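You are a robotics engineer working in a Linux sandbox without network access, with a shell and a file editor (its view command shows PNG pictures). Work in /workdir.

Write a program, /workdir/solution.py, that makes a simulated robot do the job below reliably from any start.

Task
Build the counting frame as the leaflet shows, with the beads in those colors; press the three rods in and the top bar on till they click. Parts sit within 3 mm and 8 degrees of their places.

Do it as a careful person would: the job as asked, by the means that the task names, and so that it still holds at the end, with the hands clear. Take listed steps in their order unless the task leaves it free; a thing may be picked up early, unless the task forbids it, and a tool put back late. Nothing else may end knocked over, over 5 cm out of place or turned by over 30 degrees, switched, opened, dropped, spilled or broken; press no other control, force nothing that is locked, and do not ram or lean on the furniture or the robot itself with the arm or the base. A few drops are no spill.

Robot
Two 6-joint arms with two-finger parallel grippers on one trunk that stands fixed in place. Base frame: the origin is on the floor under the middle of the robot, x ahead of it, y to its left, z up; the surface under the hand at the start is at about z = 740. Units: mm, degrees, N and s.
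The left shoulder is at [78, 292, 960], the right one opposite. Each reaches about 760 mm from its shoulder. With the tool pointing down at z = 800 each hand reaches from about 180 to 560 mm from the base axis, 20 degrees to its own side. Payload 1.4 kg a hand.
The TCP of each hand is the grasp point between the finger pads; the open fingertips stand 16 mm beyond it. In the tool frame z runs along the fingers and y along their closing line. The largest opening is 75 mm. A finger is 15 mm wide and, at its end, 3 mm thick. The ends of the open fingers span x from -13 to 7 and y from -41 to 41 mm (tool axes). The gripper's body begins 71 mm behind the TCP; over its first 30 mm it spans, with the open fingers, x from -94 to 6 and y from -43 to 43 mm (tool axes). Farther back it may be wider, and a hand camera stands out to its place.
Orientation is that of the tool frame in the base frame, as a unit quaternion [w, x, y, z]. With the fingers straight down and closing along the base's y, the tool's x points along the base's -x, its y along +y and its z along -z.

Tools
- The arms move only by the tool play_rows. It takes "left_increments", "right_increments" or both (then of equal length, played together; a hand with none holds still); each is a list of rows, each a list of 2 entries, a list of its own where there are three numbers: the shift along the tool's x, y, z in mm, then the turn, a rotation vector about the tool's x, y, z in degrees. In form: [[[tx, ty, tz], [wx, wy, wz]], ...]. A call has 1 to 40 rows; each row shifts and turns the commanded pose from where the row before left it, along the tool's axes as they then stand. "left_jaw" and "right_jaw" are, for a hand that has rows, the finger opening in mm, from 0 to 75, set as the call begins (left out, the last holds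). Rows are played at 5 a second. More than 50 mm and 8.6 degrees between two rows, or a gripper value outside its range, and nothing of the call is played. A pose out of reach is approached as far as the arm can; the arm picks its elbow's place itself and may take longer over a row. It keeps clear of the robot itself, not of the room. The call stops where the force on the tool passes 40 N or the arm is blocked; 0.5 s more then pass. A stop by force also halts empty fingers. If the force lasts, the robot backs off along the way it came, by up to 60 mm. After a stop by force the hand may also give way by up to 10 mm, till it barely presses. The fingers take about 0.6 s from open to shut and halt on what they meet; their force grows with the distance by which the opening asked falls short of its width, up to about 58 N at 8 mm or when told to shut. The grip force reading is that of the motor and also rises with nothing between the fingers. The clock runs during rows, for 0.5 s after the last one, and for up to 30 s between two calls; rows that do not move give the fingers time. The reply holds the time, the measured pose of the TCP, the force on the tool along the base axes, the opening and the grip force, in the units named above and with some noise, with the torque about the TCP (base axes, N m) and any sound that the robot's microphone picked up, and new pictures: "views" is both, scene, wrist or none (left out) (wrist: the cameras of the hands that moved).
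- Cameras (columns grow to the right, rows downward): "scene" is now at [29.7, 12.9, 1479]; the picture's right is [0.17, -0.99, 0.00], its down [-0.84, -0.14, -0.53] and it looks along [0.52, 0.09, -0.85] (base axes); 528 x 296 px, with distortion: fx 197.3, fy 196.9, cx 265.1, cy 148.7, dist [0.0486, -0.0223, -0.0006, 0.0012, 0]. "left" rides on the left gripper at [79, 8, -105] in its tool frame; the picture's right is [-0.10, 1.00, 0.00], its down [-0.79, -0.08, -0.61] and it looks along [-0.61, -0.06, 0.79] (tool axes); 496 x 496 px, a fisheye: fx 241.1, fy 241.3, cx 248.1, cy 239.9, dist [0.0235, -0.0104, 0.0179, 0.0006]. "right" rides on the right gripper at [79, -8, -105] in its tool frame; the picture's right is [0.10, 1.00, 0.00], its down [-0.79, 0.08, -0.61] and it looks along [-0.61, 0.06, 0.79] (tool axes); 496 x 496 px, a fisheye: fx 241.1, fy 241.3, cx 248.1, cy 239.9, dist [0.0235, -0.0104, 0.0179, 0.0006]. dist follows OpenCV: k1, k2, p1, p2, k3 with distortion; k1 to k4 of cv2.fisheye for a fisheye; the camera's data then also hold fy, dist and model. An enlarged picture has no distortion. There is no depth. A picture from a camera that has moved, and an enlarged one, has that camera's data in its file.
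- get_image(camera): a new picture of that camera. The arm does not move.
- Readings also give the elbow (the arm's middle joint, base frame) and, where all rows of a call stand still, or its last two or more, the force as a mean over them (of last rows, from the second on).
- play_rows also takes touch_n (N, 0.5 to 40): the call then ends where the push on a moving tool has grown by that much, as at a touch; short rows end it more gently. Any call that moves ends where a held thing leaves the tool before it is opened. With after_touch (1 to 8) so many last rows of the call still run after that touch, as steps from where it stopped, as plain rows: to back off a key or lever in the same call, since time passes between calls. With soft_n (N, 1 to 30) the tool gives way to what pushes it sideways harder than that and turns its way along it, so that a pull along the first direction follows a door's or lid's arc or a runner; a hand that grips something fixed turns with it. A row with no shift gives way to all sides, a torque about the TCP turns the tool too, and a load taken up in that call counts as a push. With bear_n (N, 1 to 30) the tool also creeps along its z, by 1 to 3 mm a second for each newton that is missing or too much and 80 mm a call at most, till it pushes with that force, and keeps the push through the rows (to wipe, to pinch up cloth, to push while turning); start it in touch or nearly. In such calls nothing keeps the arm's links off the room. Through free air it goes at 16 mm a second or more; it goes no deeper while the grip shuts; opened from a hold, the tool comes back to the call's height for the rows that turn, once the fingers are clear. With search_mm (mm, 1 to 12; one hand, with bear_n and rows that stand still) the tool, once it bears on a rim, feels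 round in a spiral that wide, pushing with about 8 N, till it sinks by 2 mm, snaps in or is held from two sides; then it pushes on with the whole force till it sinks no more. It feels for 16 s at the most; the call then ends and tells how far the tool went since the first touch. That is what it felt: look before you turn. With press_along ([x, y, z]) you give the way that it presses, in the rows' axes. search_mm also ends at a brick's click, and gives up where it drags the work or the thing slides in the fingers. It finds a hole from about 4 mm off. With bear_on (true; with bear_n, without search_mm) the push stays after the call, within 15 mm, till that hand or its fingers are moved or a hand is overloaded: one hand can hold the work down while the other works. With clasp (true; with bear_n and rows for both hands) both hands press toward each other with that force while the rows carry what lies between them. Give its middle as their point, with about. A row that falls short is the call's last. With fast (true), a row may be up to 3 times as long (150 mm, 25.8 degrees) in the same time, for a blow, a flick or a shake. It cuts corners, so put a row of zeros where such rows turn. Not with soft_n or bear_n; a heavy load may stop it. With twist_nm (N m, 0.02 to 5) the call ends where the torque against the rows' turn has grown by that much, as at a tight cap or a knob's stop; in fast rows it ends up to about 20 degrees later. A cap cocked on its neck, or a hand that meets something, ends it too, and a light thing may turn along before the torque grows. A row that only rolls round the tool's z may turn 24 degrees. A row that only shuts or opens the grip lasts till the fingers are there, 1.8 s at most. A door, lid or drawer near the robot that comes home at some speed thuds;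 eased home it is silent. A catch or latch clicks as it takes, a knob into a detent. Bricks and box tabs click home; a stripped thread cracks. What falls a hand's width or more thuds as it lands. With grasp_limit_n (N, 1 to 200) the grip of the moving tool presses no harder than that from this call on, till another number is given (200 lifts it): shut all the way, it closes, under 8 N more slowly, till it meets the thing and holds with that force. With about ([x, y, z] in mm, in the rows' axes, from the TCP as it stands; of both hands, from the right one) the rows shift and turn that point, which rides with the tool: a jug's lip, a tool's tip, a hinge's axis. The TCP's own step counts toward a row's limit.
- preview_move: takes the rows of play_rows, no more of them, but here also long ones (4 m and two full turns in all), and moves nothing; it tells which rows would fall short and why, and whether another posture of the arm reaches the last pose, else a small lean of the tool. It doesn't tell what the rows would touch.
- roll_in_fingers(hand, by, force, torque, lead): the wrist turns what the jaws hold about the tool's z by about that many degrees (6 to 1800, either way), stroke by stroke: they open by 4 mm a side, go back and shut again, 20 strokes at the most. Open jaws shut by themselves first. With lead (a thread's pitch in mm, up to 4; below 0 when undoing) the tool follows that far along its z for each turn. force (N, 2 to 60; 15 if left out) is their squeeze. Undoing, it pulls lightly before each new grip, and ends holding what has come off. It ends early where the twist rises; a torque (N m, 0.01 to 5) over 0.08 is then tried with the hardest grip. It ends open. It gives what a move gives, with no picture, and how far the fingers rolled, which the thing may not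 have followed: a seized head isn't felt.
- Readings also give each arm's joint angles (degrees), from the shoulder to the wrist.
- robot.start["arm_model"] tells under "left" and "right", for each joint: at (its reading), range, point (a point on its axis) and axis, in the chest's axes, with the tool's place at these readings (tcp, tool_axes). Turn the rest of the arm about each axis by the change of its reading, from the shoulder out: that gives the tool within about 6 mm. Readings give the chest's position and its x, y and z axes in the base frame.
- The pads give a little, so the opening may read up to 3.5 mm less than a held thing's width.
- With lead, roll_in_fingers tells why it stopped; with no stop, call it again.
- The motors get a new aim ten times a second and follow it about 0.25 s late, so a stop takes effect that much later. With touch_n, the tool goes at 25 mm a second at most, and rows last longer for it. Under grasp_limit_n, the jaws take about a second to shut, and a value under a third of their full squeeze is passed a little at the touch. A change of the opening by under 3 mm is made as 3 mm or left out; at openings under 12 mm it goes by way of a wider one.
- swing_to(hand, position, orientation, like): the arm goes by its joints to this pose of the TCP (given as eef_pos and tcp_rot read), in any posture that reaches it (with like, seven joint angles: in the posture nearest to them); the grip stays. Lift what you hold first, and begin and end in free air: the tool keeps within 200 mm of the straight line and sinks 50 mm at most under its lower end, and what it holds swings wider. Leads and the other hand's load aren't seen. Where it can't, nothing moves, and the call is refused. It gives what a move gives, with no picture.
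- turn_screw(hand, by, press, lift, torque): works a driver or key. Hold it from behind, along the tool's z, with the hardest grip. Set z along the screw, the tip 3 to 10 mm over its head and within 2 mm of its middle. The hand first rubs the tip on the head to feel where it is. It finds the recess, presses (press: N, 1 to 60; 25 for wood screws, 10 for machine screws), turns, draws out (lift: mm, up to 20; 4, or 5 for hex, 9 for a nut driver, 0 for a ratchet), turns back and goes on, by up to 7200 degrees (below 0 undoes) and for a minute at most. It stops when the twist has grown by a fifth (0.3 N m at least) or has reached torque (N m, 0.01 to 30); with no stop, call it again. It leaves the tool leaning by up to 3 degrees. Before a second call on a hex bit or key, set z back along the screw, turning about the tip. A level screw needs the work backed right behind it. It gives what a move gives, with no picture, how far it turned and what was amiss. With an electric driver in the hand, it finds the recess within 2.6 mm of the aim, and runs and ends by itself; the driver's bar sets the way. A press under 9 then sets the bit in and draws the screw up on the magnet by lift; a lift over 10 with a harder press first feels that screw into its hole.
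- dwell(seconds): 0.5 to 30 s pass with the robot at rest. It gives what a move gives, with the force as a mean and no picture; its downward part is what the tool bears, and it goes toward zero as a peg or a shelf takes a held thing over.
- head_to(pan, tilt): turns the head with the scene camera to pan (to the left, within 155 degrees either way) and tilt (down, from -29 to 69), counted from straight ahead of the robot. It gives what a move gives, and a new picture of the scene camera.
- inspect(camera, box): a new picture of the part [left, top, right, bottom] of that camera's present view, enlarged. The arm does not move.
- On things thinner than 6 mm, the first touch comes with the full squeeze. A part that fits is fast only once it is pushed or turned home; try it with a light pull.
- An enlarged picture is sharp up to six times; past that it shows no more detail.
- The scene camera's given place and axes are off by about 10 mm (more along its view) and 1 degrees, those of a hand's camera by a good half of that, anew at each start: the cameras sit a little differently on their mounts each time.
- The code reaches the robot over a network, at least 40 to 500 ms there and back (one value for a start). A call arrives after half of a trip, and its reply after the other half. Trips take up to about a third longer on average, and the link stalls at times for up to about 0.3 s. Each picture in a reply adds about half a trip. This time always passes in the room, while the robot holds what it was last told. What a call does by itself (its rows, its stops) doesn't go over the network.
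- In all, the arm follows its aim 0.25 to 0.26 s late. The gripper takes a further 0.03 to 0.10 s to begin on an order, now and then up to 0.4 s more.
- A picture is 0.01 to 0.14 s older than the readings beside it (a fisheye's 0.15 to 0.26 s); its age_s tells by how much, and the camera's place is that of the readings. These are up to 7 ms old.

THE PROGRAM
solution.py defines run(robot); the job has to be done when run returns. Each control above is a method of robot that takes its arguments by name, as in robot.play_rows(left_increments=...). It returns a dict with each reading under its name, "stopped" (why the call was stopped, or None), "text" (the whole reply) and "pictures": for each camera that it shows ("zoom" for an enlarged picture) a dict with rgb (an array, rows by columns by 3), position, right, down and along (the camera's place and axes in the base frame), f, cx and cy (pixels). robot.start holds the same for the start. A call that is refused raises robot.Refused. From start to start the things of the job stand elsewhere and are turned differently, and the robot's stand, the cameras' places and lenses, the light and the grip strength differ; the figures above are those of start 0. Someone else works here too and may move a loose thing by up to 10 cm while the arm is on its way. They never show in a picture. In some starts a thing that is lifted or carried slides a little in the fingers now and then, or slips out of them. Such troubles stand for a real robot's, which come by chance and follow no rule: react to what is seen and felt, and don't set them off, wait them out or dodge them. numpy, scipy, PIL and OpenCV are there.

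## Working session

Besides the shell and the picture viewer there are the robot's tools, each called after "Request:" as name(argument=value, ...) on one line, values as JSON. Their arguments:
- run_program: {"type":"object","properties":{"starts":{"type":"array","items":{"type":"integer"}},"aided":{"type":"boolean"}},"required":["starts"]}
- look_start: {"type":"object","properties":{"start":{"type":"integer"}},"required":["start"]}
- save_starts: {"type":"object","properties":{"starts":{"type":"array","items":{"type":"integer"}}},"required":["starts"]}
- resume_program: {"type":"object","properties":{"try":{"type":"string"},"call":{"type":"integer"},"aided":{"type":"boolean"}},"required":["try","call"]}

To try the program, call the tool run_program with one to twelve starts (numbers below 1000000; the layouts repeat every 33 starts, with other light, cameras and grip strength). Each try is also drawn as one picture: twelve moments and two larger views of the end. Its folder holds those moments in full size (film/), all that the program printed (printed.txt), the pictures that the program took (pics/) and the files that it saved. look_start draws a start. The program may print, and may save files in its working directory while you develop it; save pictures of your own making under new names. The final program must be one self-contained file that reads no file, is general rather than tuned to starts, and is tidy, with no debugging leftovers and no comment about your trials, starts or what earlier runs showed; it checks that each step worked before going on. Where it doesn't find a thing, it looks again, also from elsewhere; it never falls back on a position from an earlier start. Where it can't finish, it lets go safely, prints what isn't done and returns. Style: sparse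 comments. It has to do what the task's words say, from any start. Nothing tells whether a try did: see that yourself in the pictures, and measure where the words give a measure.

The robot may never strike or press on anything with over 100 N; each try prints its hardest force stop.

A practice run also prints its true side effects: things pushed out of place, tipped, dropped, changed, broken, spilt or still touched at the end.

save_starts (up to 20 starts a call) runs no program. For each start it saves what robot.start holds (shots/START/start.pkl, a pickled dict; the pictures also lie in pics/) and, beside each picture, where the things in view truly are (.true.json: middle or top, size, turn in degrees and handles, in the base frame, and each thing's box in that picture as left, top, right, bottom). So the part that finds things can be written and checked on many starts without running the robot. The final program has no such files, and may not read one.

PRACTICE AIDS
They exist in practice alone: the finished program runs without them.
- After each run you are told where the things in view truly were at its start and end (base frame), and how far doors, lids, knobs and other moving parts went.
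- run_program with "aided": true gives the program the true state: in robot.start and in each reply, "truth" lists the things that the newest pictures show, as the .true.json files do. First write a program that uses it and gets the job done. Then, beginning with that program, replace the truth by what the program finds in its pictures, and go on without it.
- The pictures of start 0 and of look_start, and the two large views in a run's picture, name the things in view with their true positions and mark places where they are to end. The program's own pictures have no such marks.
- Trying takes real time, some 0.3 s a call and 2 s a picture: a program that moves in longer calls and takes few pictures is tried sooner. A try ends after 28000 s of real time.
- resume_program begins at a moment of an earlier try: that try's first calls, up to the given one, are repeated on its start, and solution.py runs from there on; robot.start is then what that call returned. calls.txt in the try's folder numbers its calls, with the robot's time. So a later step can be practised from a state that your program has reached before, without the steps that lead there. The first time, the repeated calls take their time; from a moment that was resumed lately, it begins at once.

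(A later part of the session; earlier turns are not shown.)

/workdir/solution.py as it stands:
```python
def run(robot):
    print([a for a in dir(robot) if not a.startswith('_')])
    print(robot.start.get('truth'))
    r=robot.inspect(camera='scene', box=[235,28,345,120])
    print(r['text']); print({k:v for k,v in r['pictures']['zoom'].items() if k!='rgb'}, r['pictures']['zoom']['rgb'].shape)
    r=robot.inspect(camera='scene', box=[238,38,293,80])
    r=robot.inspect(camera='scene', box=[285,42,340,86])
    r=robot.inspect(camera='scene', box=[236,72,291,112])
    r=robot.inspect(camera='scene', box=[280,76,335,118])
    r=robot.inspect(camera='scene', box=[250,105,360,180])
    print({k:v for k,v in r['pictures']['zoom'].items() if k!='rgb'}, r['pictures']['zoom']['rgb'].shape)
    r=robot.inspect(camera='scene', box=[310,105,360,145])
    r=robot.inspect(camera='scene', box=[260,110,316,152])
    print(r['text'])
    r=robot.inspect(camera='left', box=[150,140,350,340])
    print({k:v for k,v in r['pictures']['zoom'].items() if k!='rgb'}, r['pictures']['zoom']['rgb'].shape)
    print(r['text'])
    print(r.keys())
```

View /workdir/tmp/m.png

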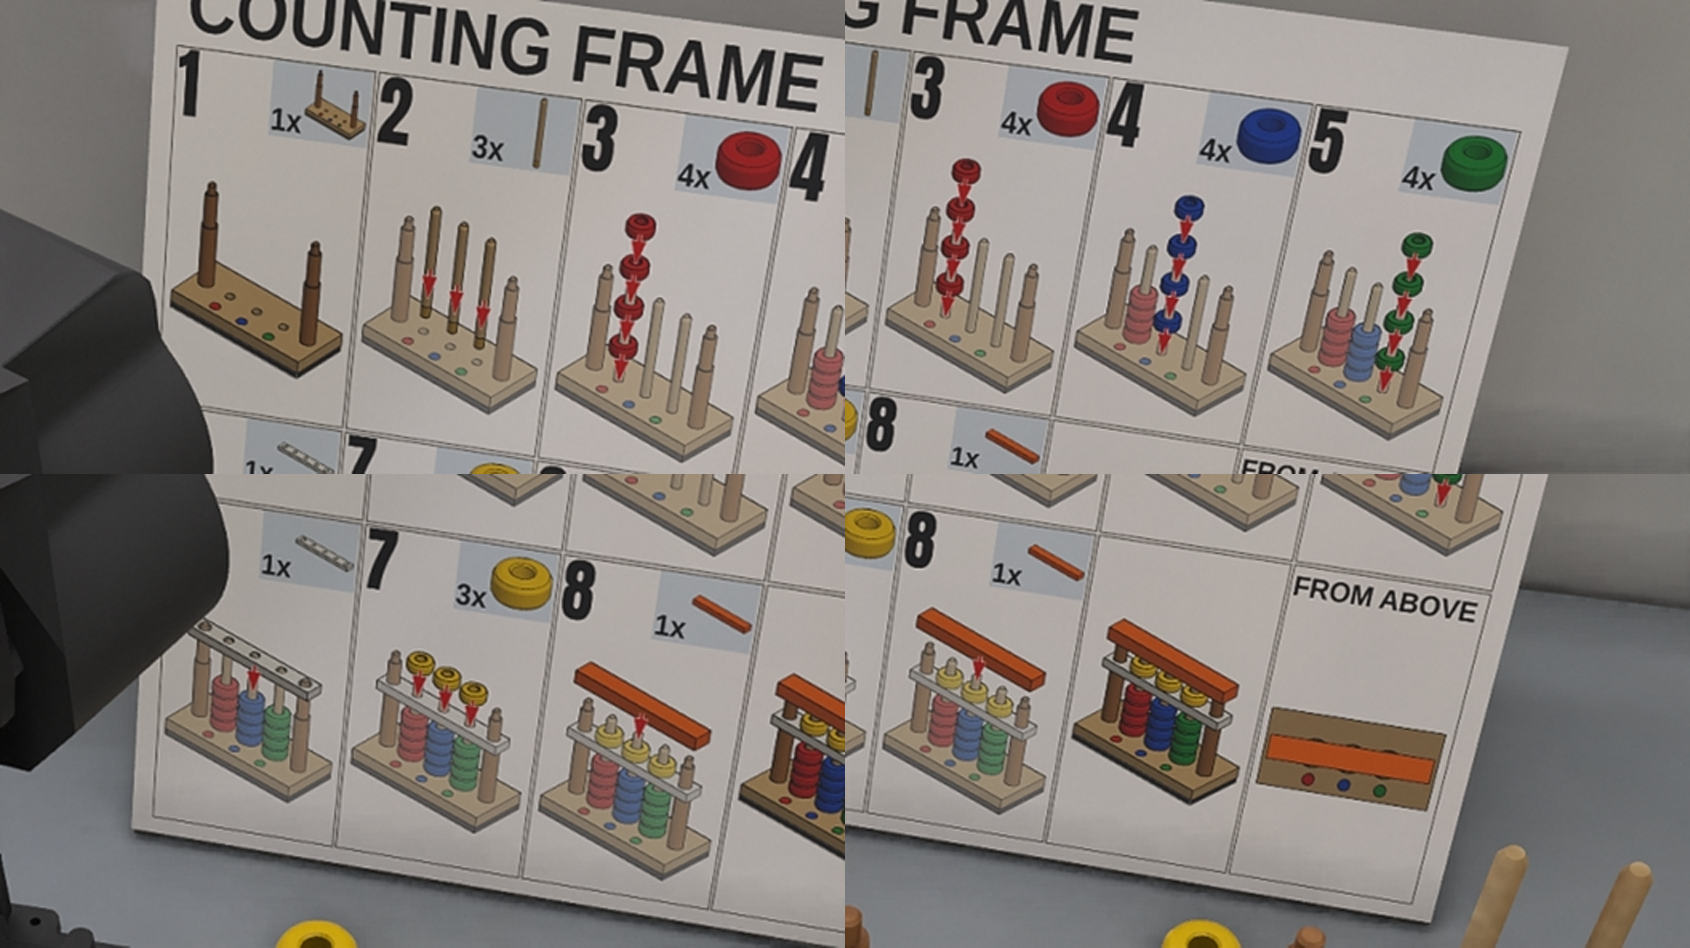

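View /workdir/tmp/a.png

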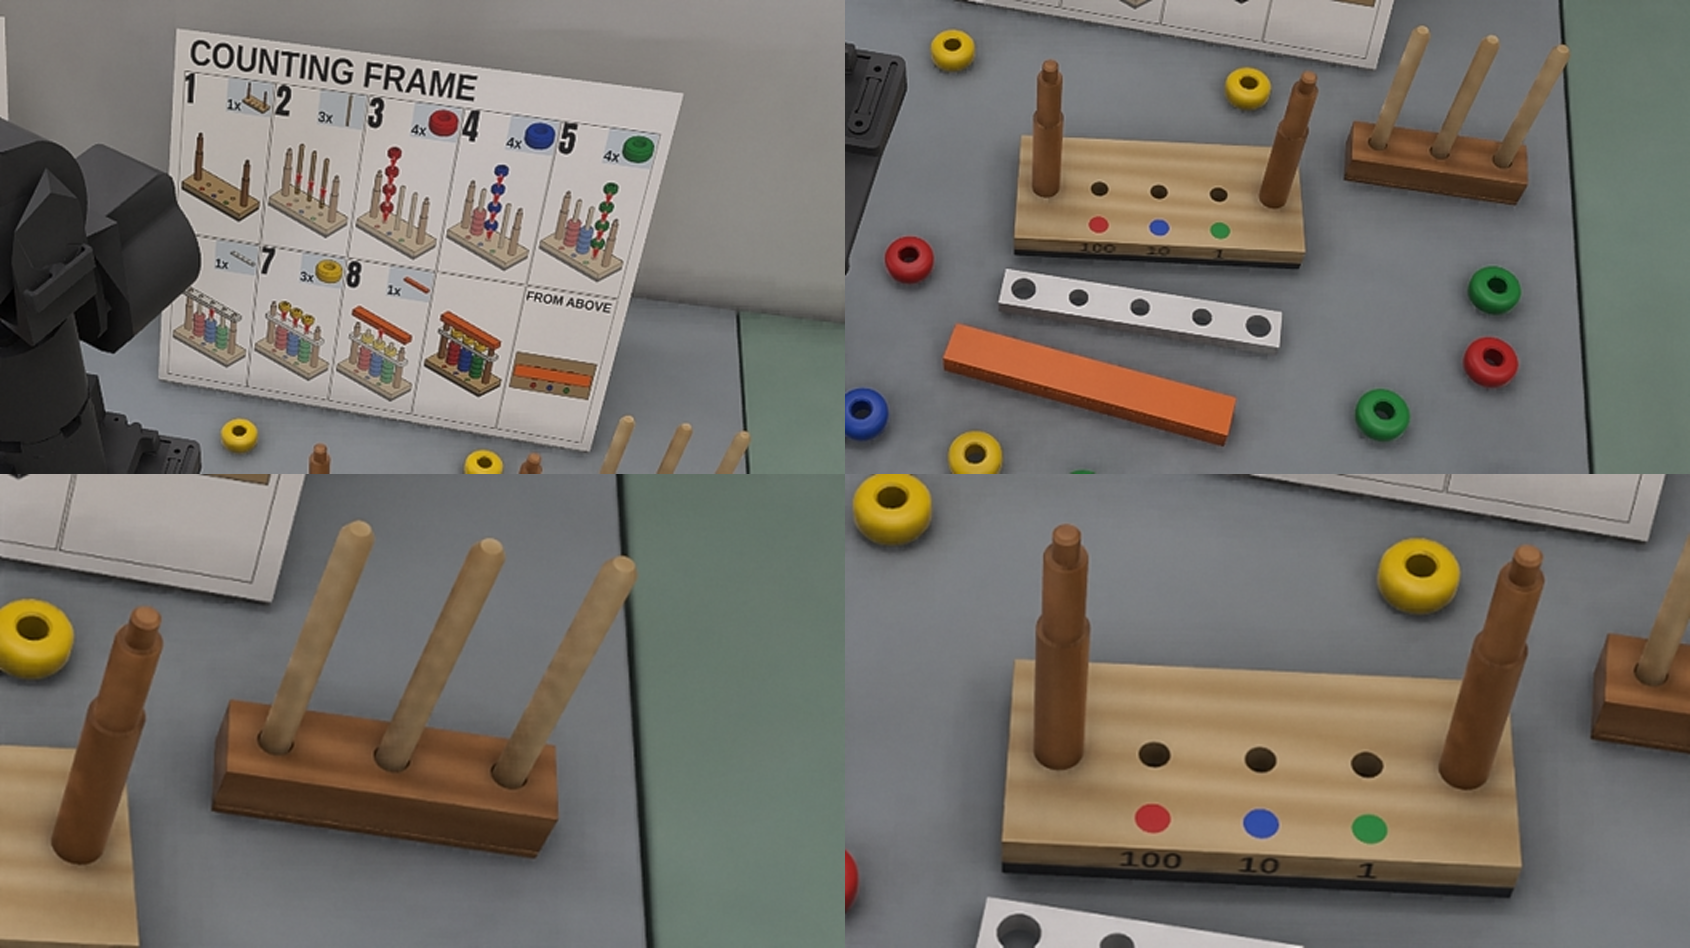

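View /workdir/runs/003_start0/film.png

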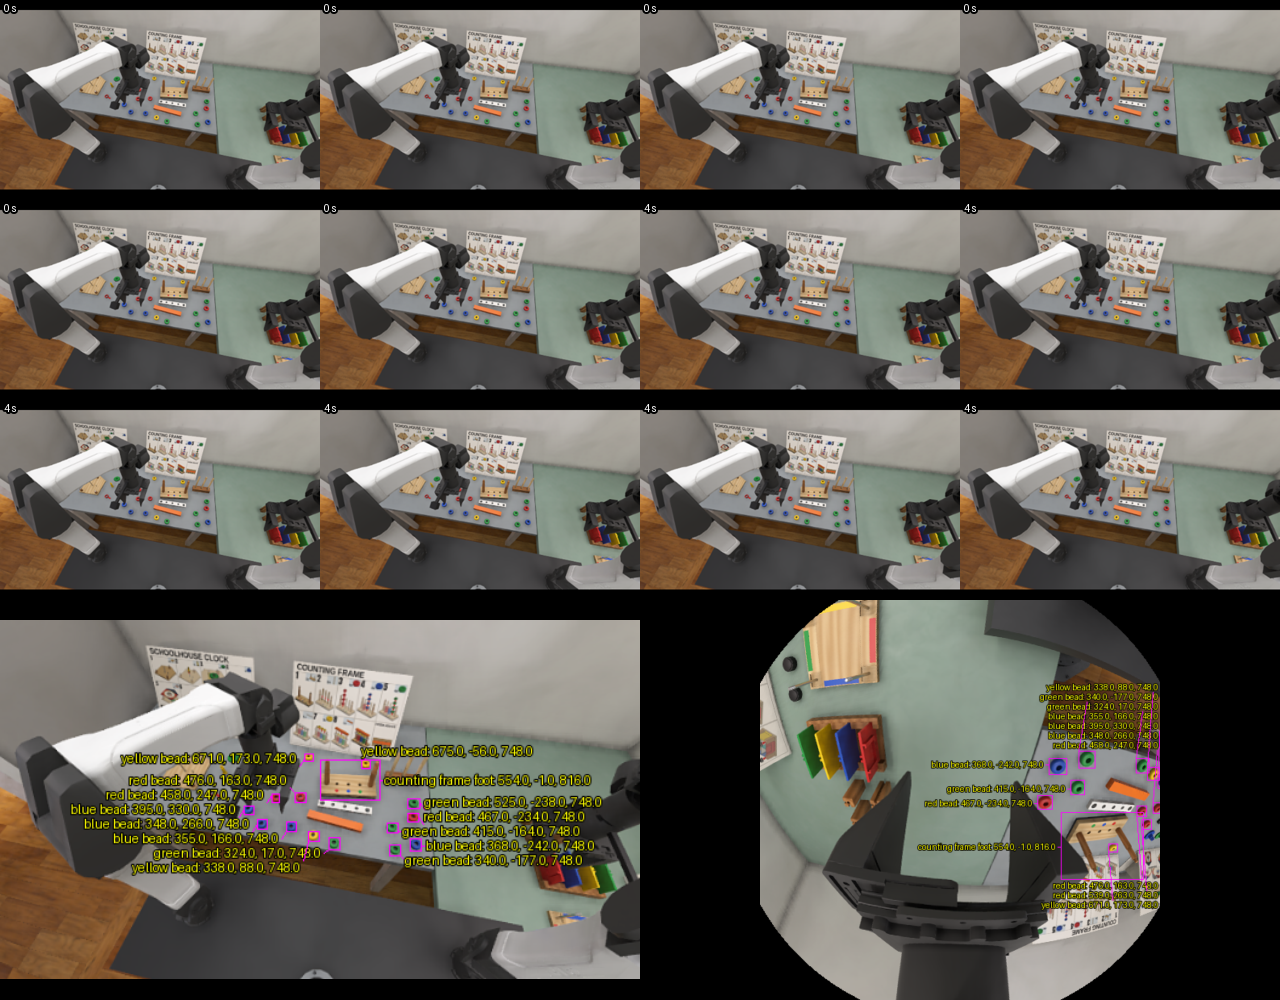

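```bash
cd /workdir; python3 -c "
import json,numpy as np,pickle,cv2
allb=[]
img=np.full((700,1200,3),255,np.uint8)
col={'red':(0,0,255),'blue':(255,0,0),'green':(0,160,0),'yellow':(0,200,200)}
for i in range(20):
    t=json.load(open(f'shots/{i}/pics/000_scene.true.json'))['things']
    d=pickle.load(open(f'shots/{i}/start.pkl','rb'))
    f=[x for x in t if 'foot' in x['name']]
    b=np.array([x['centre'] for x in t if 'bead' in x['name']])
    dm=np.linalg.norm(b[:,None]-b[None],axis=2)+np.eye(len(b))*999
    print(i,[(x['centre'],x['yaw']) for x in f],len(b),b.min(0),b.max(0),round(dm.min()),set(x['name'] for x in t if 'bead' not in x['name']), d['left_eef_pos'],d['right_eef_pos'],d['chest position'],d['head pan, tilt'], d['pictures']['scene']['f'], d['pictures']['left']['f'])
    for x in t:
        c=x['centre']; p=(int(600-c[1]),int(850-c[0]))
        if 'bead' in x['name']: cv2.circle(img,p,6,col[x['name'].split()[0]],-1)
        else: cv2.circle(img,p,6,(0,0,0),2)
for x in range(200,850,100): cv2.line(img,(0,850-x),(1200,850-x),(200,200,200)); cv2.putText(img,str(x),(0,850-x),0,.5,(0,0,0))
for y in range(-500,600,100): cv2.line(img,(600-y,0),(600-y,700),(200,200,200)); cv2.putText(img,str(y),(600-y,690),0,.5,(0,0,0))
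cv2.imwrite('tmp/a.png',img)
ims=[cv2.imread(f'shots/{i}/pics/000_scene.png') for i in range(12,20)]; ims.append(ims[0]*0)
m=np.vstack([np.hstack(ims[i*3:i*3+3]) for i in range(3)])
cv2.imwrite('tmp/m.png',m)
"
```

```text
0 [([554.0, -1.0, 816.0], -83.0)] 15 [ 324. -242.  748.] [675. 330. 748.] 58 {'counting frame foot'} [280.7, 179.8, 1007.6] [278.5, -447.2, 969.8] [0.0, -0.0, 959.9] [9.7, 58.1] 197.3 241.1
1 [([549.0, -64.0, 816.0], -91.0)] 14 [ 272. -345.  748.] [642. 295. 748.] 71 {'counting frame foot', 'middle beam'} [254.0, 95.9, 1021.4] [339.5, -199.2, 970.8] [-0.0, 0.0, 960.0] [-9.1, 60.0] 199.6 241.1
2 [([468.0, -60.0, 816.0], -87.0)] 15 [ 241. -344.  748.] [636. 298. 748.] 63 {'counting frame foot'} [333.0, 211.5, 971.0] [316.5, -93.4, 971.3] [-0.0, -0.1, 959.9] [-11.6, 62.3] 192.6 241.1
3 [([527.0, 141.0, 816.0], -99.0)] 15 [ 249. -250.  748.] [571. 294. 748.] 64 {'counting frame foot'} [336.6, 208.9, 973.1] [255.1, -97.8, 1018.2] [0.0, -0.1, 960.1] [-8.7, 61.6] 199.3 241.1
4 [([551.0, -205.0, 816.0], -94.0)] 15 [ 330. -483.  748.] [693.  65. 748.] 63 {'counting frame foot'} [274.0, -16.4, 972.2] [277.2, -279.8, 1017.1] [-0.1, 0.2, 960.0] [-28.4, 57.9] 204.3 241.1
5 [([545.0, -24.0, 816.0], -84.0)] 15 [ 335. -230.  748.] [624. 278. 748.] 52 {'counting frame foot'} [320.7, 229.4, 994.6] [285.1, -431.3, 1020.3] [0.0, -0.1, 960.1] [19.7, 60.1] 196.2 241.1
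6 [([520.0, -100.0, 816.0], -90.0)] 15 [ 297. -390.  748.] [654. 164. 748.] 65 {'counting frame foot'} [270.8, 41.3, 971.4] [310.2, -242.1, 1027.0] [-0.1, 0.0, 959.9] [-6.4, 59.6] 207.9 241.1
7 [([473.0, -202.0, 816.0], -96.0)] 15 [ 243. -496.  748.] [589.  89. 748.] 65 {'counting frame foot'} [270.4, -19.0, 972.1] [290.7, -265.6, 1033.2] [0.0, -0.2, 960.0] [-19.9, 60.8] 193.4 241.1
8 [([570.0, -100.0, 816.0], -90.0)] 15 [ 339. -383.  748.] [745. 176. 748.] 65 {'counting frame foot'} [262.3, 75.9, 1016.0] [322.1, -226.5, 970.6] [-0.0, -0.0, 959.8] [-4.9, 57.1] 214.7 241.1
9 [([554.0, -106.0, 816.0], 113.0)] 15 [ 278. -355.  748.] [639. 193. 748.] 66 {'counting frame foot'} [317.5, 106.5, 971.8] [258.0, -468.8, 969.8] [-0.0, 0.1, 960.1] [-5.0, 62.6] 198.4 241.1
10 [([499.0, -123.0, 816.0], -91.0)] 15 [ 274. -393.  748.] [631. 211. 748.] 56 {'counting frame foot'} [271.1, 450.1, 1005.6] [287.2, -167.7, 1009.6] [0.1, 0.0, 960.1] [-17.2, 62.1] 194.7 241.1
11 [([512.0, -64.0, 816.0], -92.0)] 15 [ 294. -371.  748.] [632. 221. 748.] 63 {'counting frame foot'} [259.1, 83.0, 1006.8] [355.0, -229.1, 994.3] [0.1, -0.1, 959.8] [-3.6, 56.7] 216.0 241.1
12 [([472.0, -77.0, 816.0], -92.0)] 15 [ 244. -363.  748.] [649. 246. 748.] 61 {'counting frame foot'} [264.1, 74.3, 970.8] [336.9, -202.8, 970.1] [0.0, 0.0, 960.0] [2.8, 62.6] 196.1 241.1
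13 [([491.0, -100.0, 816.0], -94.0)] 15 [ 240. -367.  748.] [584. 256. 748.] 62 {'counting frame foot'} [273.6, 21.8, 971.6] [327.4, -219.3, 970.7] [0.1, -0.1, 960.0] [-1.0, 61.8] 240.6 241.1
14 [([516.0, -68.0, 816.0], -89.0)] 14 [ 259. -344.  748.] [621. 193. 748.] 71 {'counting frame foot', 'middle beam'} [313.3, 112.6, 971.2] [296.1, -151.2, 1017.6] [0.2, 0.1, 960.0] [2.0, 60.3] 194.4 241.1
15 [([474.0, -75.0, 816.0], -103.0)] 15 [ 224. -353.  748.] [622. 198. 748.] 77 {'counting frame foot'} [321.1, 88.6, 971.8] [280.9, -179.1, 1012.3] [-0.2, -0.0, 960.1] [-12.4, 62.0] 228.3 241.1
16 [([470.0, -50.0, 816.0], -90.0)] 14 [ 239. -295.  748.] [583. 304. 748.] 69 {'counting frame foot', 'middle beam'} [312.3, 113.4, 996.2] [250.4, -105.4, 1012.2] [-0.1, -0.0, 959.9] [1.3, 62.8] 228.7 241.1
17 [([550.0, -50.0, 816.0], 91.0)] 15 [ 343. -291.  748.] [693. 234. 748.] 64 {'counting frame foot'} [316.7, 111.1, 973.5] [254.9, -470.7, 971.0] [0.0, -0.0, 960.0] [2.2, 59.0] 187.8 241.1
18 [([459.0, 15.0, 816.0], -93.0)] 15 [ 252. -238.  748.] [586. 380. 748.] 74 {'counting frame foot'} [312.0, 244.5, 970.2] [303.6, -391.4, 968.9] [0.0, -0.0, 960.0] [0.3, 61.8] 209.6 241.1
19 [([456.0, -145.0, 816.0], -94.0)] 15 [ 238. -383.  748.] [619. 181. 748.] 76 {'counting frame foot'} [319.3, 93.1, 971.4] [310.2, -243.6, 970.5] [0.1, -0.0, 959.8] [-20.8, 62.4] 190.3 241.1
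```

View /workdir/tmp/a.png

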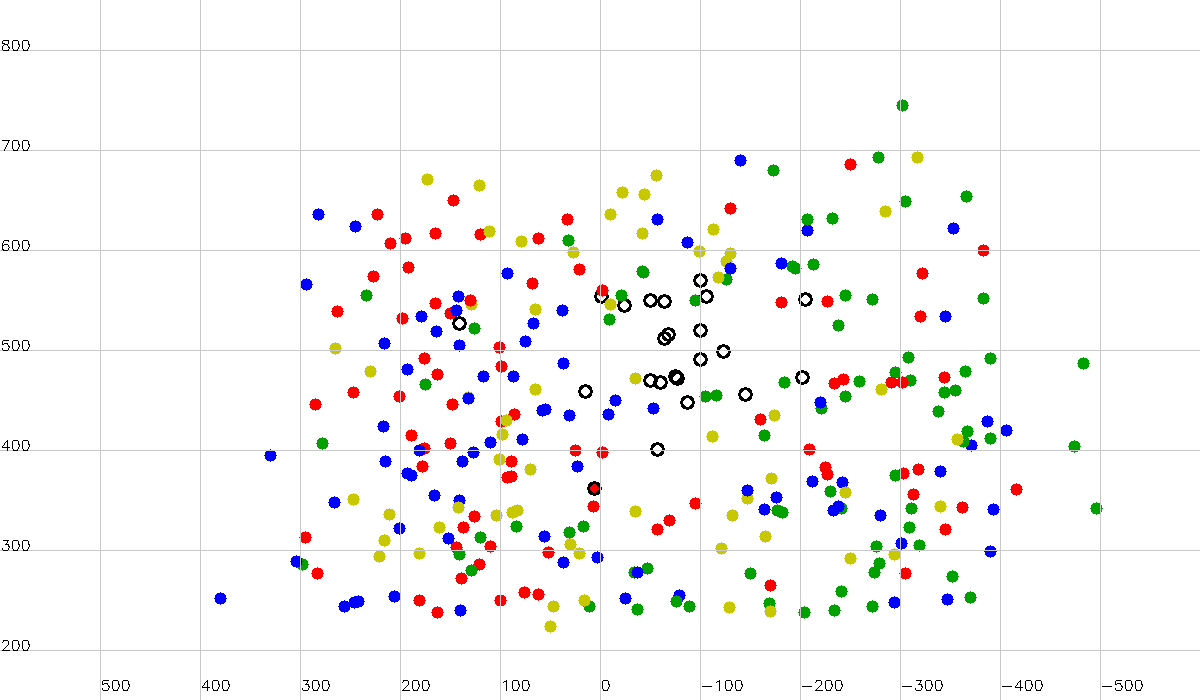

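View /workdir/tmp/m.png

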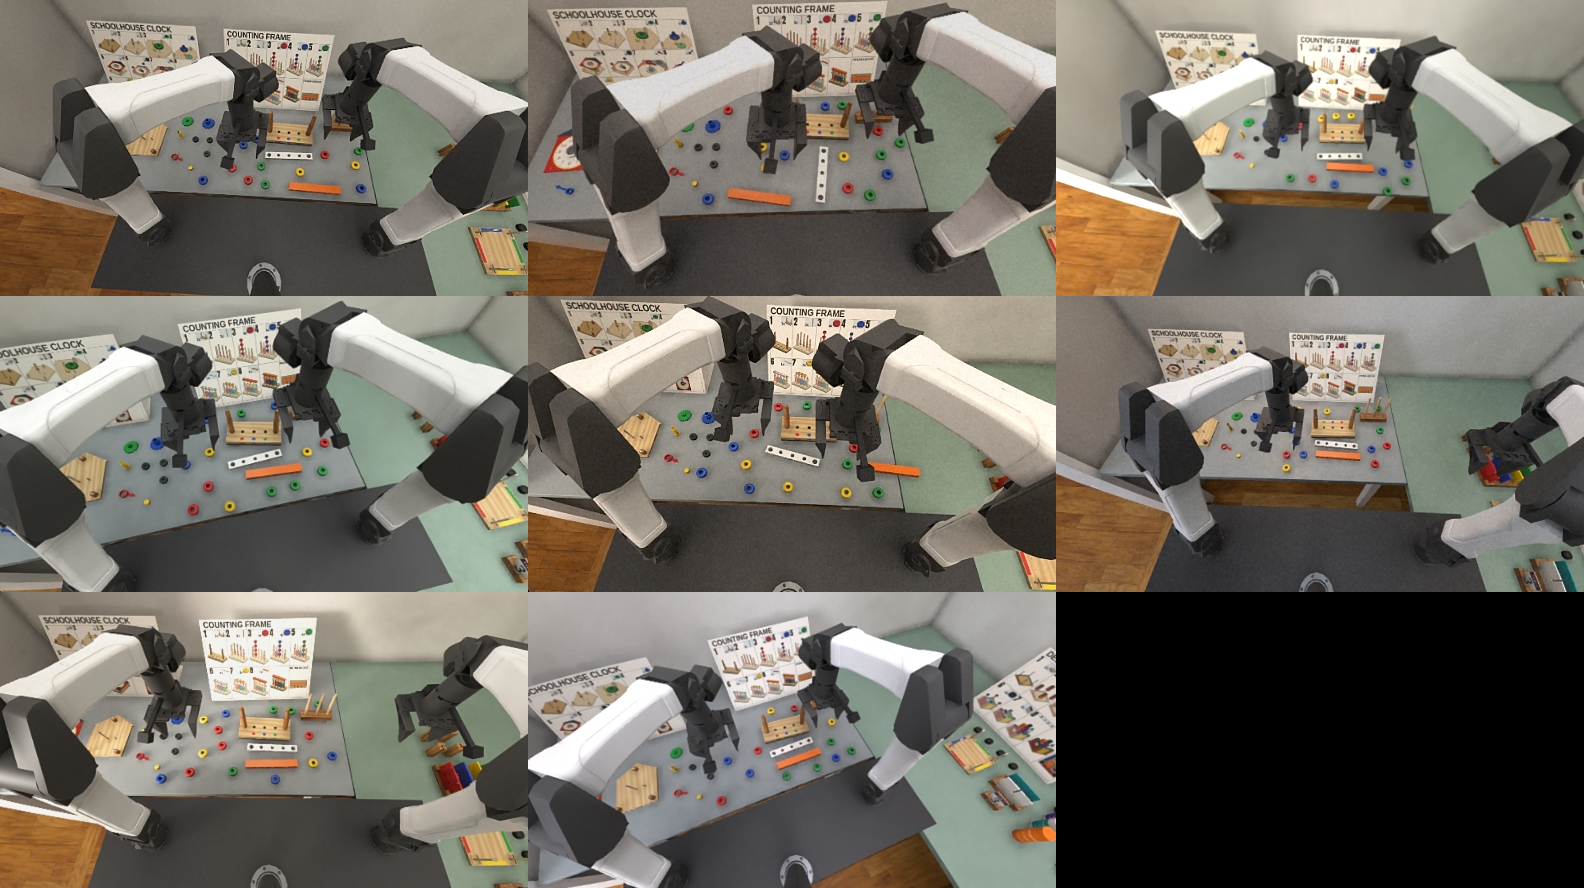

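```bash
cd /workdir; cat > kin0.py <<'E'
import numpy as np,pickle,json
from scipy.spatial.transform import Rotation as Rot
np.set_printoptions(precision=2,suppress=True,linewidth=160)
def zero(m):
    P=np.array(m['point'],float);A=np.array(m['axis'],float);at=np.array(m['at']);tcp=np.array(m['tcp']);R=np.array(m['tool_axes']).T
    ref=[0,0,0,90,90,90,0]
    for i in range(7):
        if i==2: continue
        r=Rot.from_rotvec(A[i]/np.linalg.norm(A[i])*np.radians(ref[i]-at[i])).as_matrix()
        for j in range(i+1,7):
            P[j]=P[i]+r@(P[j]-P[i]);A[j]=r@A[j]
        tcp=P[i]+r@(tcp-P[i]);R=r@R
    return P,A,tcp,R
for i in (0,4,9):
    d=pickle.load(open(f'shots/{i}/start.pkl','rb'))
    for h in('left','right'):
        P,A,t,R=zero(d['arm_model'][h]);print(i,h);print(np.hstack([P,A]));print(t,R.ravel())
        if i: break
for i in range(20):
    t=json.load(open(f'shots/{i}/pics/000_scene.true.json'))['things']
    d=pickle.load(open(f'shots/{i}/start.pkl','rb'))
    print(i,set((x['name'][-4:],tuple(x['size']),tuple(x['foot_top_z'])) for x in t),d['pictures']['scene']['position'],d['pictures']['scene']['rgb'].shape,d['pictures']['left']['cx'],d['pictures']['left']['dist'])
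E
python3 kin0.py
```

```text
0 left
[[ 60.   300.   -40.9    0.     0.    -1.  ]
 [ 79.96 299.96   0.    -0.     1.     0.  ]
 [ 79.96 299.96   0.     0.     0.     0.  ]
 [ 79.98 299.93 264.05  -0.     1.    -0.  ]
 [324.99 300.   324.    -0.     1.    -0.  ]
 [364.46 299.97 250.03   1.     0.     0.  ]
 [324.99 299.96 214.7   -0.    -0.     1.  ]]
[281.02 300.05  83.72] [-1. -0.  0. -0.  1.  0. -0.  0. -1.]
0 right
[[  60.   -300.    -40.9     0.      0.      1.  ]
 [  80.01 -300.01    0.     -0.      1.      0.  ]
 [  80.01 -300.01    0.      0.      0.      0.  ]
 [  80.03 -300.02  263.95   -0.      1.      0.  ]
 [ 325.06 -299.92  323.95   -0.      1.      0.  ]
 [ 364.5  -299.99  249.99   -1.     -0.      0.  ]
 [ 325.02 -299.97  214.65   -0.      0.     -1.  ]]
[ 281.01 -300.02   83.68] [-1. -0. -0. -0.  1.  0.  0.  0. -1.]
4 left
[[ 60.   300.   -40.9    0.     0.    -1.  ]
 [ 80.05 299.97   0.    -0.     1.     0.  ]
 [ 80.05 299.97   0.     0.     0.     0.  ]
 [ 80.03 299.95 263.96  -0.     1.     0.  ]
 [325.02 299.96 323.96  -0.     1.     0.  ]
 [364.52 300.04 249.94   1.     0.    -0.  ]
 [325.03 300.02 214.65   0.     0.     1.  ]]
[281.04 300.06  83.61] [-1. -0. -0. -0.  1. -0.  0. -0. -1.]
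9 left
[[ 60.   300.   -40.9    0.     0.    -1.  ]
 [ 80.03 299.97  -0.     0.     1.     0.  ]
 [ 80.03 299.97  -0.     0.     0.     0.  ]
 [ 80.02 299.96 264.02   0.     1.    -0.  ]
 [325.   299.97 323.96   0.     1.    -0.  ]
 [364.5  299.94 249.94   1.    -0.    -0.  ]
 [325.03 300.01 214.66   0.    -0.     1.  ]]
[280.99 300.02  83.73] [-1.  0. -0.  0.  1.  0.  0. -0. -1.]
0 {('bead', (34.0, 34.0, 16.0), (740.0, 756.0)), ('foot', (200.0, 90.0, 152.0), (740.0, 892.0))} [  29.7   12.9 1479. ] (296, 528, 3) 248.1 [ 0.02 -0.01  0.02  0.  ]
1 {('bead', (34.0, 34.0, 16.0), (740.0, 756.0)), ('beam', (190.0, 28.0, 12.0), (740.0, 752.0)), ('foot', (200.0, 90.0, 152.0), (740.0, 892.0))} [  27.2  -11.7 1476.4] (296, 528, 3) 248.1 [ 0.02 -0.01  0.02  0.  ]
2 {('bead', (34.0, 34.0, 16.0), (740.0, 756.0)), ('foot', (200.0, 90.0, 152.0), (740.0, 892.0))} [  23.6  -14.3 1473.6] (296, 528, 3) 248.1 [ 0.02 -0.01  0.02  0.  ]
3 {('bead', (34.0, 34.0, 16.0), (740.0, 756.0)), ('foot', (200.0, 90.0, 152.0), (740.0, 892.0))} [  25.1  -10.9 1474.4] (296, 528, 3) 248.1 [ 0.02 -0.01  0.02  0.  ]
4 {('bead', (34.0, 34.0, 16.0), (740.0, 756.0)), ('foot', (200.0, 90.0, 152.0), (740.0, 892.0))} [  21.6  -36.6 1479.2] (296, 528, 3) 248.1 [ 0.02 -0.01  0.02  0.  ]
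5 {('bead', (34.0, 34.0, 16.0), (740.0, 756.0)), ('foot', (200.0, 90.0, 152.0), (740.0, 892.0))} [  23.7   25.  1476.3] (296, 528, 3) 248.1 [ 0.02 -0.01  0.02  0.  ]
6 {('bead', (34.0, 34.0, 16.0), (740.0, 756.0)), ('foot', (200.0, 90.0, 152.0), (740.0, 892.0))} [  28.3   -8.4 1477. ] (296, 528, 3) 248.1 [ 0.02 -0.01  0.02  0.  ]
7 {('bead', (34.0, 34.0, 16.0), (740.0, 756.0)), ('foot', (200.0, 90.0, 152.0), (740.0, 892.0))} [  22.8  -24.9 1475.5] (296, 528, 3) 248.1 [ 0.02 -0.01  0.02  0.  ]
8 {('bead', (34.0, 34.0, 16.0), (740.0, 756.0)), ('foot', (200.0, 90.0, 152.0), (740.0, 892.0))} [  31.8   -6.7 1480.4] (296, 528, 3) 248.1 [ 0.02 -0.01  0.02  0.  ]
9 {('bead', (34.0, 34.0, 16.0), (740.0, 756.0)), ('foot', (200.0, 90.0, 152.0), (740.0, 892.0))} [  24.3   -6.2 1473.2] (296, 528, 3) 248.1 [ 0.02 -0.01  0.02  0.  ]
10 {('bead', (34.0, 34.0, 16.0), (740.0, 756.0)), ('foot', (200.0, 90.0, 152.0), (740.0, 892.0))} [  22.1  -21.1 1473.8] (296, 528, 3) 248.1 [ 0.02 -0.01  0.02  0.  ]
11 {('bead', (34.0, 34.0, 16.0), (740.0, 756.0)), ('foot', (200.0, 90.0, 152.0), (740.0, 892.0))} [  32.4   -4.9 1480.9] (296, 528, 3) 248.1 [ 0.02 -0.01  0.02  0.  ]
12 {('bead', (34.0, 34.0, 16.0), (740.0, 756.0)), ('foot', (200.0, 90.0, 152.0), (740.0, 892.0))} [  24.5    3.4 1473.2] (296, 528, 3) 248.1 [ 0.02 -0.01  0.02  0.  ]
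13 {('bead', (34.0, 34.0, 16.0), (740.0, 756.0)), ('foot', (200.0, 90.0, 152.0), (740.0, 892.0))} [  25.7   -1.2 1474.2] (296, 528, 3) 248.1 [ 0.02 -0.01  0.02  0.  ]
14 {('bead', (34.0, 34.0, 16.0), (740.0, 756.0)), ('beam', (190.0, 28.0, 12.0), (740.0, 752.0)), ('foot', (200.0, 90.0, 152.0), (740.0, 892.0))} [  27.8    2.6 1476.1] (296, 528, 3) 248.1 [ 0.02 -0.01  0.02  0.  ]
15 {('bead', (34.0, 34.0, 16.0), (740.0, 756.0)), ('foot', (200.0, 90.0, 152.0), (740.0, 892.0))} [  23.8  -15.3 1474. ] (296, 528, 3) 248.1 [ 0.02 -0.01  0.02  0.  ]
16 {('bead', (34.0, 34.0, 16.0), (740.0, 756.0)), ('beam', (190.0, 28.0, 12.0), (740.0, 752.0)), ('foot', (200.0, 90.0, 152.0), (740.0, 892.0))} [  24.2    1.6 1472.9] (296, 528, 3) 248.1 [ 0.02 -0.01  0.02  0.  ]
17 {('bead', (34.0, 34.0, 16.0), (740.0, 756.0)), ('foot', (200.0, 90.0, 152.0), (740.0, 892.0))} [  29.5    2.9 1477.9] (296, 528, 3) 248.1 [ 0.02 -0.01  0.02  0.  ]
18 {('bead', (34.0, 34.0, 16.0), (740.0, 756.0)), ('foot', (200.0, 90.0, 152.0), (740.0, 892.0))} [  25.7    0.3 1474.1] (296, 528, 3) 248.1 [ 0.02 -0.01  0.02  0.  ]
19 {('bead', (34.0, 34.0, 16.0), (740.0, 756.0)), ('foot', (200.0, 90.0, 152.0), (740.0, 892.0))} [  20.3  -25.2 1473.5] (296, 528, 3) 248.1 [ 0.02 -0.01  0.02  0.  ]
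```

```bash
cd /workdir; cat > kin.py <<'E'
import numpy as np
from scipy.spatial.transform import Rotation as Rot
def rx(a): c,s=np.cos(np.radians(a)),np.sin(np.radians(a)); return np.array([[1,0,0],[0,c,-s],[0,s,c]])
def ry(a): c,s=np.cos(np.radians(a)),np.sin(np.radians(a)); return np.array([[c,0,s],[0,1,0],[-s,0,c]])
def rz(a): c,s=np.cos(np.radians(a)),np.sin(np.radians(a)); return np.array([[c,-s,0],[s,c,0],[0,0,1]])
DOWN=np.diag([-1.,1,-1])
L1=264.;L2=np.hypot(245,60);A2=np.degrees(np.arctan2(60,245))
LIM=np.array([[-148,173],[-88,118],[2,175],[-88,88],[2,178],[-118,118.]])
def fk(side,q):
    s=1 if side=='left' else -1
    R=rz(-s*q[0]);p=np.array([60,300.*s,960])+R@[20,0,0];pts=[p]
    R=R@ry(q[1]);p=p+R@[0,0,264];pts.append(p)
    R=R@ry(q[2]-90);p=p+R@[245,0,60];pts.append(p)
    R=R@ry(q[3]-90);p=p+R@[0,0,-74];pts.append(p)
    R=R@rx(s*(q[4]-90))@rz(s*q[5]);p=p+R@[-44,0,-166.3]
    return p,R@DOWN,pts
def ik(side,p,R):
    s=1 if side=='left' else -1
    w=p-166.3*R[:,2]-44*R[:,0]-[60,300*s,960]
    psi=np.degrees(np.arctan2(w[1],w[0]))
    M=rz(-psi)@R@DOWN
    a=np.degrees(np.arcsin(np.clip(-M[1,2],-1,1)));phi=np.degrees(np.arctan2(M[0,2],M[2,2]));roll=np.degrees(np.arctan2(M[1,0],M[1,1]))
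    r=np.hypot(w[0],w[1])-20+74*np.sin(np.radians(phi));z=w[2]+74*np.cos(np.radians(phi))
    d=np.hypot(r,z);slack=L1+L2-d
    dd=min(d,L1+L2)
    q2=np.degrees(np.arctan2(r,z)-np.arccos(np.clip((L1**2+dd**2-L2**2)/(2*L1*dd),-1,1)))
    bend=180-np.degrees(np.arccos(np.clip((L1**2+L2**2-dd**2)/(2*L1*L2),-1,1)))
    q3=bend+A2
    q=np.array([-s*psi,q2,q3,phi-q2-q3+180,90+s*a,s*roll])
    return q,slack
def tool(yaw,tilt): return rz(yaw)@ry(-tilt)@DOWN
if __name__=='__main__':
    np.set_printoptions(precision=1,suppress=True,linewidth=160)
    import pickle
    d=pickle.load(open('shots/4/start.pkl','rb'))
    for h in('left','right'):
        q=np.delete(d[h+'_joint angles'],2);p,R,_=fk(h,q);print(q,p,d[h+'_eef_pos'],Rot.from_matrix(R).as_quat().round(3)*100,d[h+'_tcp_rot'],ik(h,p,R))
    feet=[(554,-1,-83),(549,-64,-91),(468,-60,-87),(527,141,-99),(551,-205,-94),(545,-24,-84),(520,-100,-90),(570,-100,-90),(554,-106,113),(550,-50,91),(459,15,-93),(473,-202,-96)]
    def marg(q): return min((q-LIM[:,0]).min(),(LIM[:,1]-q).min())
    print('beads: min tilt over yaw for z=905, slack>12')
    for x,y,a in feet:
        out=[]
        for h in('left','right'):
            for k in(-44,44):
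                p=np.array([x+k*np.cos(np.radians(a)),y+k*np.sin(np.radians(a)),905])
                b=None
                for t in range(0,90,5):
                    ok=[yw for yw in range(-180,180,5) if (lambda q,s:s>12 and marg(q)>3)(*ik(h,p,tool(yw,t)))]
                    if ok: b=(t,ok[0],ok[-1]);break
                out.append(b)
        print(x,y,a,out)
    print('bars: slack by tilt')
    for x,y,a in feet:
        u=np.array([np.cos(np.radians(a)),np.sin(np.radians(a)),0]);u*=np.sign(u[1])
        for h in('left','right'):
            dr=u if h=='right' else -u
            for off in(0,60):
                p=np.array([x,y,905])-dr*off
                print(x,y,a,h,off,np.array([ik(h,p,tool(np.degrees(np.arctan2(dr[1],dr[0])),t))[1] for t in range(-10,91,10)]).round())
E
python3 kin.py
```

```text
[51.  30.9 66.9 81.8 90.4 50.8] [273.7 -16.3 972. ] [274.0, -16.4, 972.2] [  0.2 100.   -0.1   0.5] [0.005, 0.002, 1.0, -0.001] (array([51. , 30.9, 66.9, 81.8, 90.4, 50.8]), np.float64(54.489302482864616))
[ 4.2 -1.9 97.9 83.8 89.6  4.1] [ 277.2 -279.7 1017.5] [277.2, -279.8, 1017.1] [ -0.1 100.    0.4   0.1] [0.001, -0.001, 1.0, 0.004] (array([ 4.2, -1.9, 97.9, 83.8, 89.6,  4.1]), np.float64(132.93784756035785))
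beads: min tilt over yaw for z=905, slack>12
554 -1 -83 [(30, -65, 10), (40, -60, -10), (35, 30, 40), (30, -5, 55)]
549 -64 -91 [(35, -60, -10), (45, -55, -25), (30, 5, 55), (20, -5, 45)]
468 -60 -87 [(20, -85, 10), (35, -80, -10), (0, -80, 150), (0, -90, 145)]
527 141 -99 [(0, -130, 105), (0, -140, 95), (55, 35, 55), (40, 20, 65)]
551 -205 -94 [(55, -55, -30), (75, -60, -35), (20, -35, 65), (0, -110, 125)]
545 -24 -84 [(30, -65, 5), (40, -55, -20), (35, 0, 65), (25, -5, 55)]
520 -100 -90 [(35, -65, -10), (45, -50, -35), (20, -5, 65), (0, -100, 135)]
570 -100 -90 [(45, -60, -10), (55, -55, -30), (30, 0, 50), (25, -25, 60)]
554 -106 113 [(55, -50, -35), (40, -65, -10), (25, -25, 60), (25, -20, 70)]
550 -50 91 [(45, -60, -20), (35, -65, 0), (25, -20, 65), (30, 15, 45)]
459 15 -93 [(0, -150, 85), (20, -85, 5), (25, 5, 75), (0, -85, 150)]
473 -202 -96 [(45, -75, -20), (60, -75, -30), (0, -100, 135), (0, -110, 125)]
bars: slack by tilt
554 -1 -83 left 0 [-123.  -99.  -74.  -49.  -24.    2.   28.   54.   80.  105.  117.]
554 -1 -83 left 60 [-84. -63. -41. -19.   3.  25.  47.  70.  94. 121. 137.]
554 -1 -83 right 0 [-106.  -90.  -73.  -57.  -41.  -26.  -11.    4.   21.   46.   79.]
554 -1 -83 right 60 [-78. -65. -52. -40. -29. -18.  -8.   1.   8.  17.  83.]
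549 -64 -91 left 0 [-150. -127. -104.  -80.  -56.  -32.   -8.   17.   42.   67.   80.]
549 -64 -91 left 60 [-113.  -93.  -73.  -52.  -31.  -11.    9.   30.   53.   80.   98.]
549 -64 -91 right 0 [-76. -59. -41. -23.  -5.  12.  29.  46.  64.  91. 119.]
549 -64 -91 right 60 [-46. -32. -18.  -4.   9.  21.  32.  43.  53.  65. 125.]
468 -60 -87 left 0 [-96. -70. -42. -14.  15.  44.  74. 103. 131. 155. 166.]
468 -60 -87 left 60 [-53. -29.  -4.  21.  47.  73.  99. 125. 152. 178. 192.]
468 -60 -87 right 0 [-12.   6.  24.  42.  59.  76.  93. 109. 126. 151. 187.]
468 -60 -87 right 60 [ 19.  33.  47.  60.  72.  83.  93. 101. 107. 108.  42.]
527 141 -99 left 0 [ -8.  -1.   6.  12.  16.  20.  21.  19.  11.  -8. -31.]
527 141 -99 left 60 [  7.  10.  12.  13.  13.  10.   6.  -2. -14. -32. -44.]
527 141 -99 right 0 [-197. -167. -135. -103.  -69.  -35.   -2.   29.   57.   79.   89.]
527 141 -99 right 60 [-149. -121.  -91.  -60.  -29.    3.   35.   66.   94.  116.  127.]
551 -205 -94 left 0 [-248. -222. -195. -167. -139. -111.  -83.  -55.  -29.   -7.    4.]
551 -205 -94 left 60 [-206. -183. -158. -132. -107.  -81.  -55.  -29.   -3.   20.   31.]
551 -205 -94 right 0 [-21. -11.  -0.   9.  18.  25.  31.  34.  33.  22. -22.]
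551 -205 -94 right 60 [ -1.   5.  11.  16.  19.  21.  20.  17.   7. -12. -31.]
545 -24 -84 left 0 [-129. -104.  -79.  -53.  -27.    0.   27.   54.   80.  104.  116.]
545 -24 -84 left 60 [-89. -67. -45. -22.   2.  25.  48.  72.  97. 123. 138.]
545 -24 -84 right 0 [-87. -71. -55. -39. -24.  -9.   6.  20.  35.  58.  96.]
545 -24 -84 right 60 [-59. -47. -35. -23. -12.  -2.   7.  14.  20.  23. -49.]
520 -100 -90 left 0 [-155. -130. -104.  -77.  -50.  -22.    5.   33.   59.   83.   94.]
520 -100 -90 left 60 [-115.  -92.  -68.  -44.  -20.    5.   29.   54.   80.  105.  118.]
520 -100 -90 right 0 [-33. -18.  -2.  13.  28.  43.  56.  69.  82. 101. 149.]
520 -100 -90 right 60 [-6.  6. 17. 28. 38. 47. 54. 59. 60. 53.  1.]
570 -100 -90 left 0 [-190. -166. -141. -115.  -90.  -64.  -38.  -12.   14.   37.   49.]
570 -100 -90 left 60 [-151. -129. -107.  -85.  -62.  -39.  -16.    7.   32.   57.   71.]
570 -100 -90 right 0 [-74. -60. -45. -31. -17.  -4.   8.  20.  32.  49.  99.]
570 -100 -90 right 60 [-49. -38. -27. -17.  -8.  -0.   6.  11.  12.   5. -49.]
554 -106 113 left 0 [-201. -168. -133.  -96.  -58.  -21.   16.   50.   79.  101.  112.]
554 -106 113 left 60 [-149. -117.  -83.  -47.  -11.   26.   62.   96.  126.  148.  159.]
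554 -106 113 right 0 [-28. -28. -29. -31. -34. -39. -47. -57. -71. -88. -98.]
554 -106 113 right 60 [ -23.  -28.  -33.  -40.  -48.  -57.  -69.  -82.  -97. -112. -120.]
550 -50 91 left 0 [-144. -121.  -97.  -73.  -48.  -23.    1.   26.   52.   76.   90.]
550 -50 91 left 60 [-106.  -86.  -65.  -44.  -23.   -2.   19.   41.   64.   91.  109.]
550 -50 91 right 0 [-82. -65. -47. -30. -13.   4.  20.  36.  55.  80. 110.]
550 -50 91 right 60 [-53. -39. -25. -12.   1.  12.  23.  33.  42.  53. 116.]
459 15 -93 left 0 [-33. -13.   8.  29.  51.  72.  92. 114. 137. 165. 185.]
459 15 -93 left 60 [  1.  19.  36.  53.  69.  85. 100. 115. 130. 152. 195.]
459 15 -93 right 0 [-59. -34.  -9.  18.  45.  72.  99. 127. 154. 180. 192.]
459 15 -93 right 60 [-18.   4.  26.  49.  72.  95. 118. 142. 167. 195. 213.]
473 -202 -96 left 0 [-198. -171. -143. -114.  -84.  -54.  -25.    4.   31.   53.   64.]
473 -202 -96 left 60 [-155. -130. -104.  -77.  -50.  -23.    4.   31.   58.   81.   93.]
473 -202 -96 right 0 [ 43.  56.  69.  81.  92. 102. 110. 116. 118. 110.  61.]
473 -202 -96 right 60 [ 67.  76.  84.  90.  95.  99. 100.  97.  88.  70.  53.]
```

```bash
cd /workdir
cat > explib.py <<'E'
import pickle, time
def quat_R(q): return Rot.from_quat([q[1],q[2],q[3],q[0]]).as_matrix()
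np.set_printoptions(precision=1,suppress=True,linewidth=200)
class X:
    def __init__(s,robot):
        s.robot=robot; s.r=dict(robot.start); s.log=[]
        s.cmd={h:s.pose(h) for h in('left','right')}
    def pose(s,h): return np.array(s.r[h+'_eef_pos'],float),quat_R(s.r[h+'_tcp_rot'])
    def call(s,name,**k):
        r=getattr(s.robot,name)(**k)
        s.r.update(r); s.log.append((name,k,r,{h:s.cmd[h] for h in s.cmd}))
        return r
    def go(s,h,p,R,step=30,ang=6,still=0,frm=None,**k):
        p0,R0=frm or s.cmd[h]; p=np.array(p,float)
        rv=Rot.from_matrix(R0.T@R).as_rotvec()
        n=max(1,int(np.ceil(max(np.linalg.norm(p-p0)/step,np.degrees(np.linalg.norm(rv))/ang))))
        rows=[]
        for i in range(n):
            Ri=R0@Rot.from_rotvec(rv*i/n).as_matrix()
            rows.append([(Ri.T@(p-p0)/n).tolist(),(np.degrees(rv)/n).tolist()])
        rows+=[[[0,0,0],[0,0,0]]]*still
        s.cmd[h]=(p,R)
        while rows:
            r=s.call('play_rows',**{h+'_increments':rows[:40]},**k); rows=rows[40:]
        return r
    def show(s,h,tag=''):
        p,R=s.pose(h);pc,Rc=s.cmd[h]
        print(tag,h,'t',s.r['t'],'pos',p,'err',p-pc,'rot',np.degrees(Rot.from_matrix(R@Rc.T).as_rotvec()),'F',s.r[h+'_force'],'dq',np.delete(s.r[h+'_joint angles'],2)-ik(h,pc,Rc)[0],'w',s.r[h+'_gripper_width'],s.r['stopped'] or '')
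    def save(s): pickle.dump(s.log,open('log.pkl','wb'))
E
cat > mk.sh <<'E'
#!/bin/bash
cd /workdir; (sed '/^if __name__/,$d' kin.py; cat explib.py "$@") > solution.py
E
chmod +x mk.sh
cat > e1.py <<'E'
def run(robot):
    x=X(robot)
    h='right'
    r=x.go(h,[380,-200,900],tool(20,10),still=2); x.show(h); print(r['text'])
    for i in range(3):
        x.go(h,*x.cmd[h],still=2); x.show(h,'still')
    x.call('dwell',seconds=3); x.show(h,'dwell')
    for ax in range(3):
        for sg in (1,-1):
            for i in range(6):
                p,R=x.cmd[h]; x.go(h,p+np.eye(3)[ax]*sg*1.5,R); x.show(h,f'ax{ax} {sg}')
    for d in ([0,0,-50],[0,0,50],[50,0,0],[-50,0,0],[0,50,0],[0,-50,0]):
        p,R=x.cmd[h]; x.go(h,p+d,R); x.show(h,str(d))
        x.go(h,*x.cmd[h],still=1); x.show(h,'still')
    r=x.call('preview_move',right_increments=[[[-300,0,0],[0,0,0]]]); print(r['text'])
    r=x.go(h,*x.cmd[h],right_jaw=30,views='wrist'); print(r['text'])
    r=x.go(h,*x.cmd[h],right_jaw=0,views='wrist',still=3); print(r['text'])
    r=x.call('head_to',pan=0,tilt=60); print(r['text'])
    x.save()
E
./mk.sh e1.py
```

```text
(no output)
```

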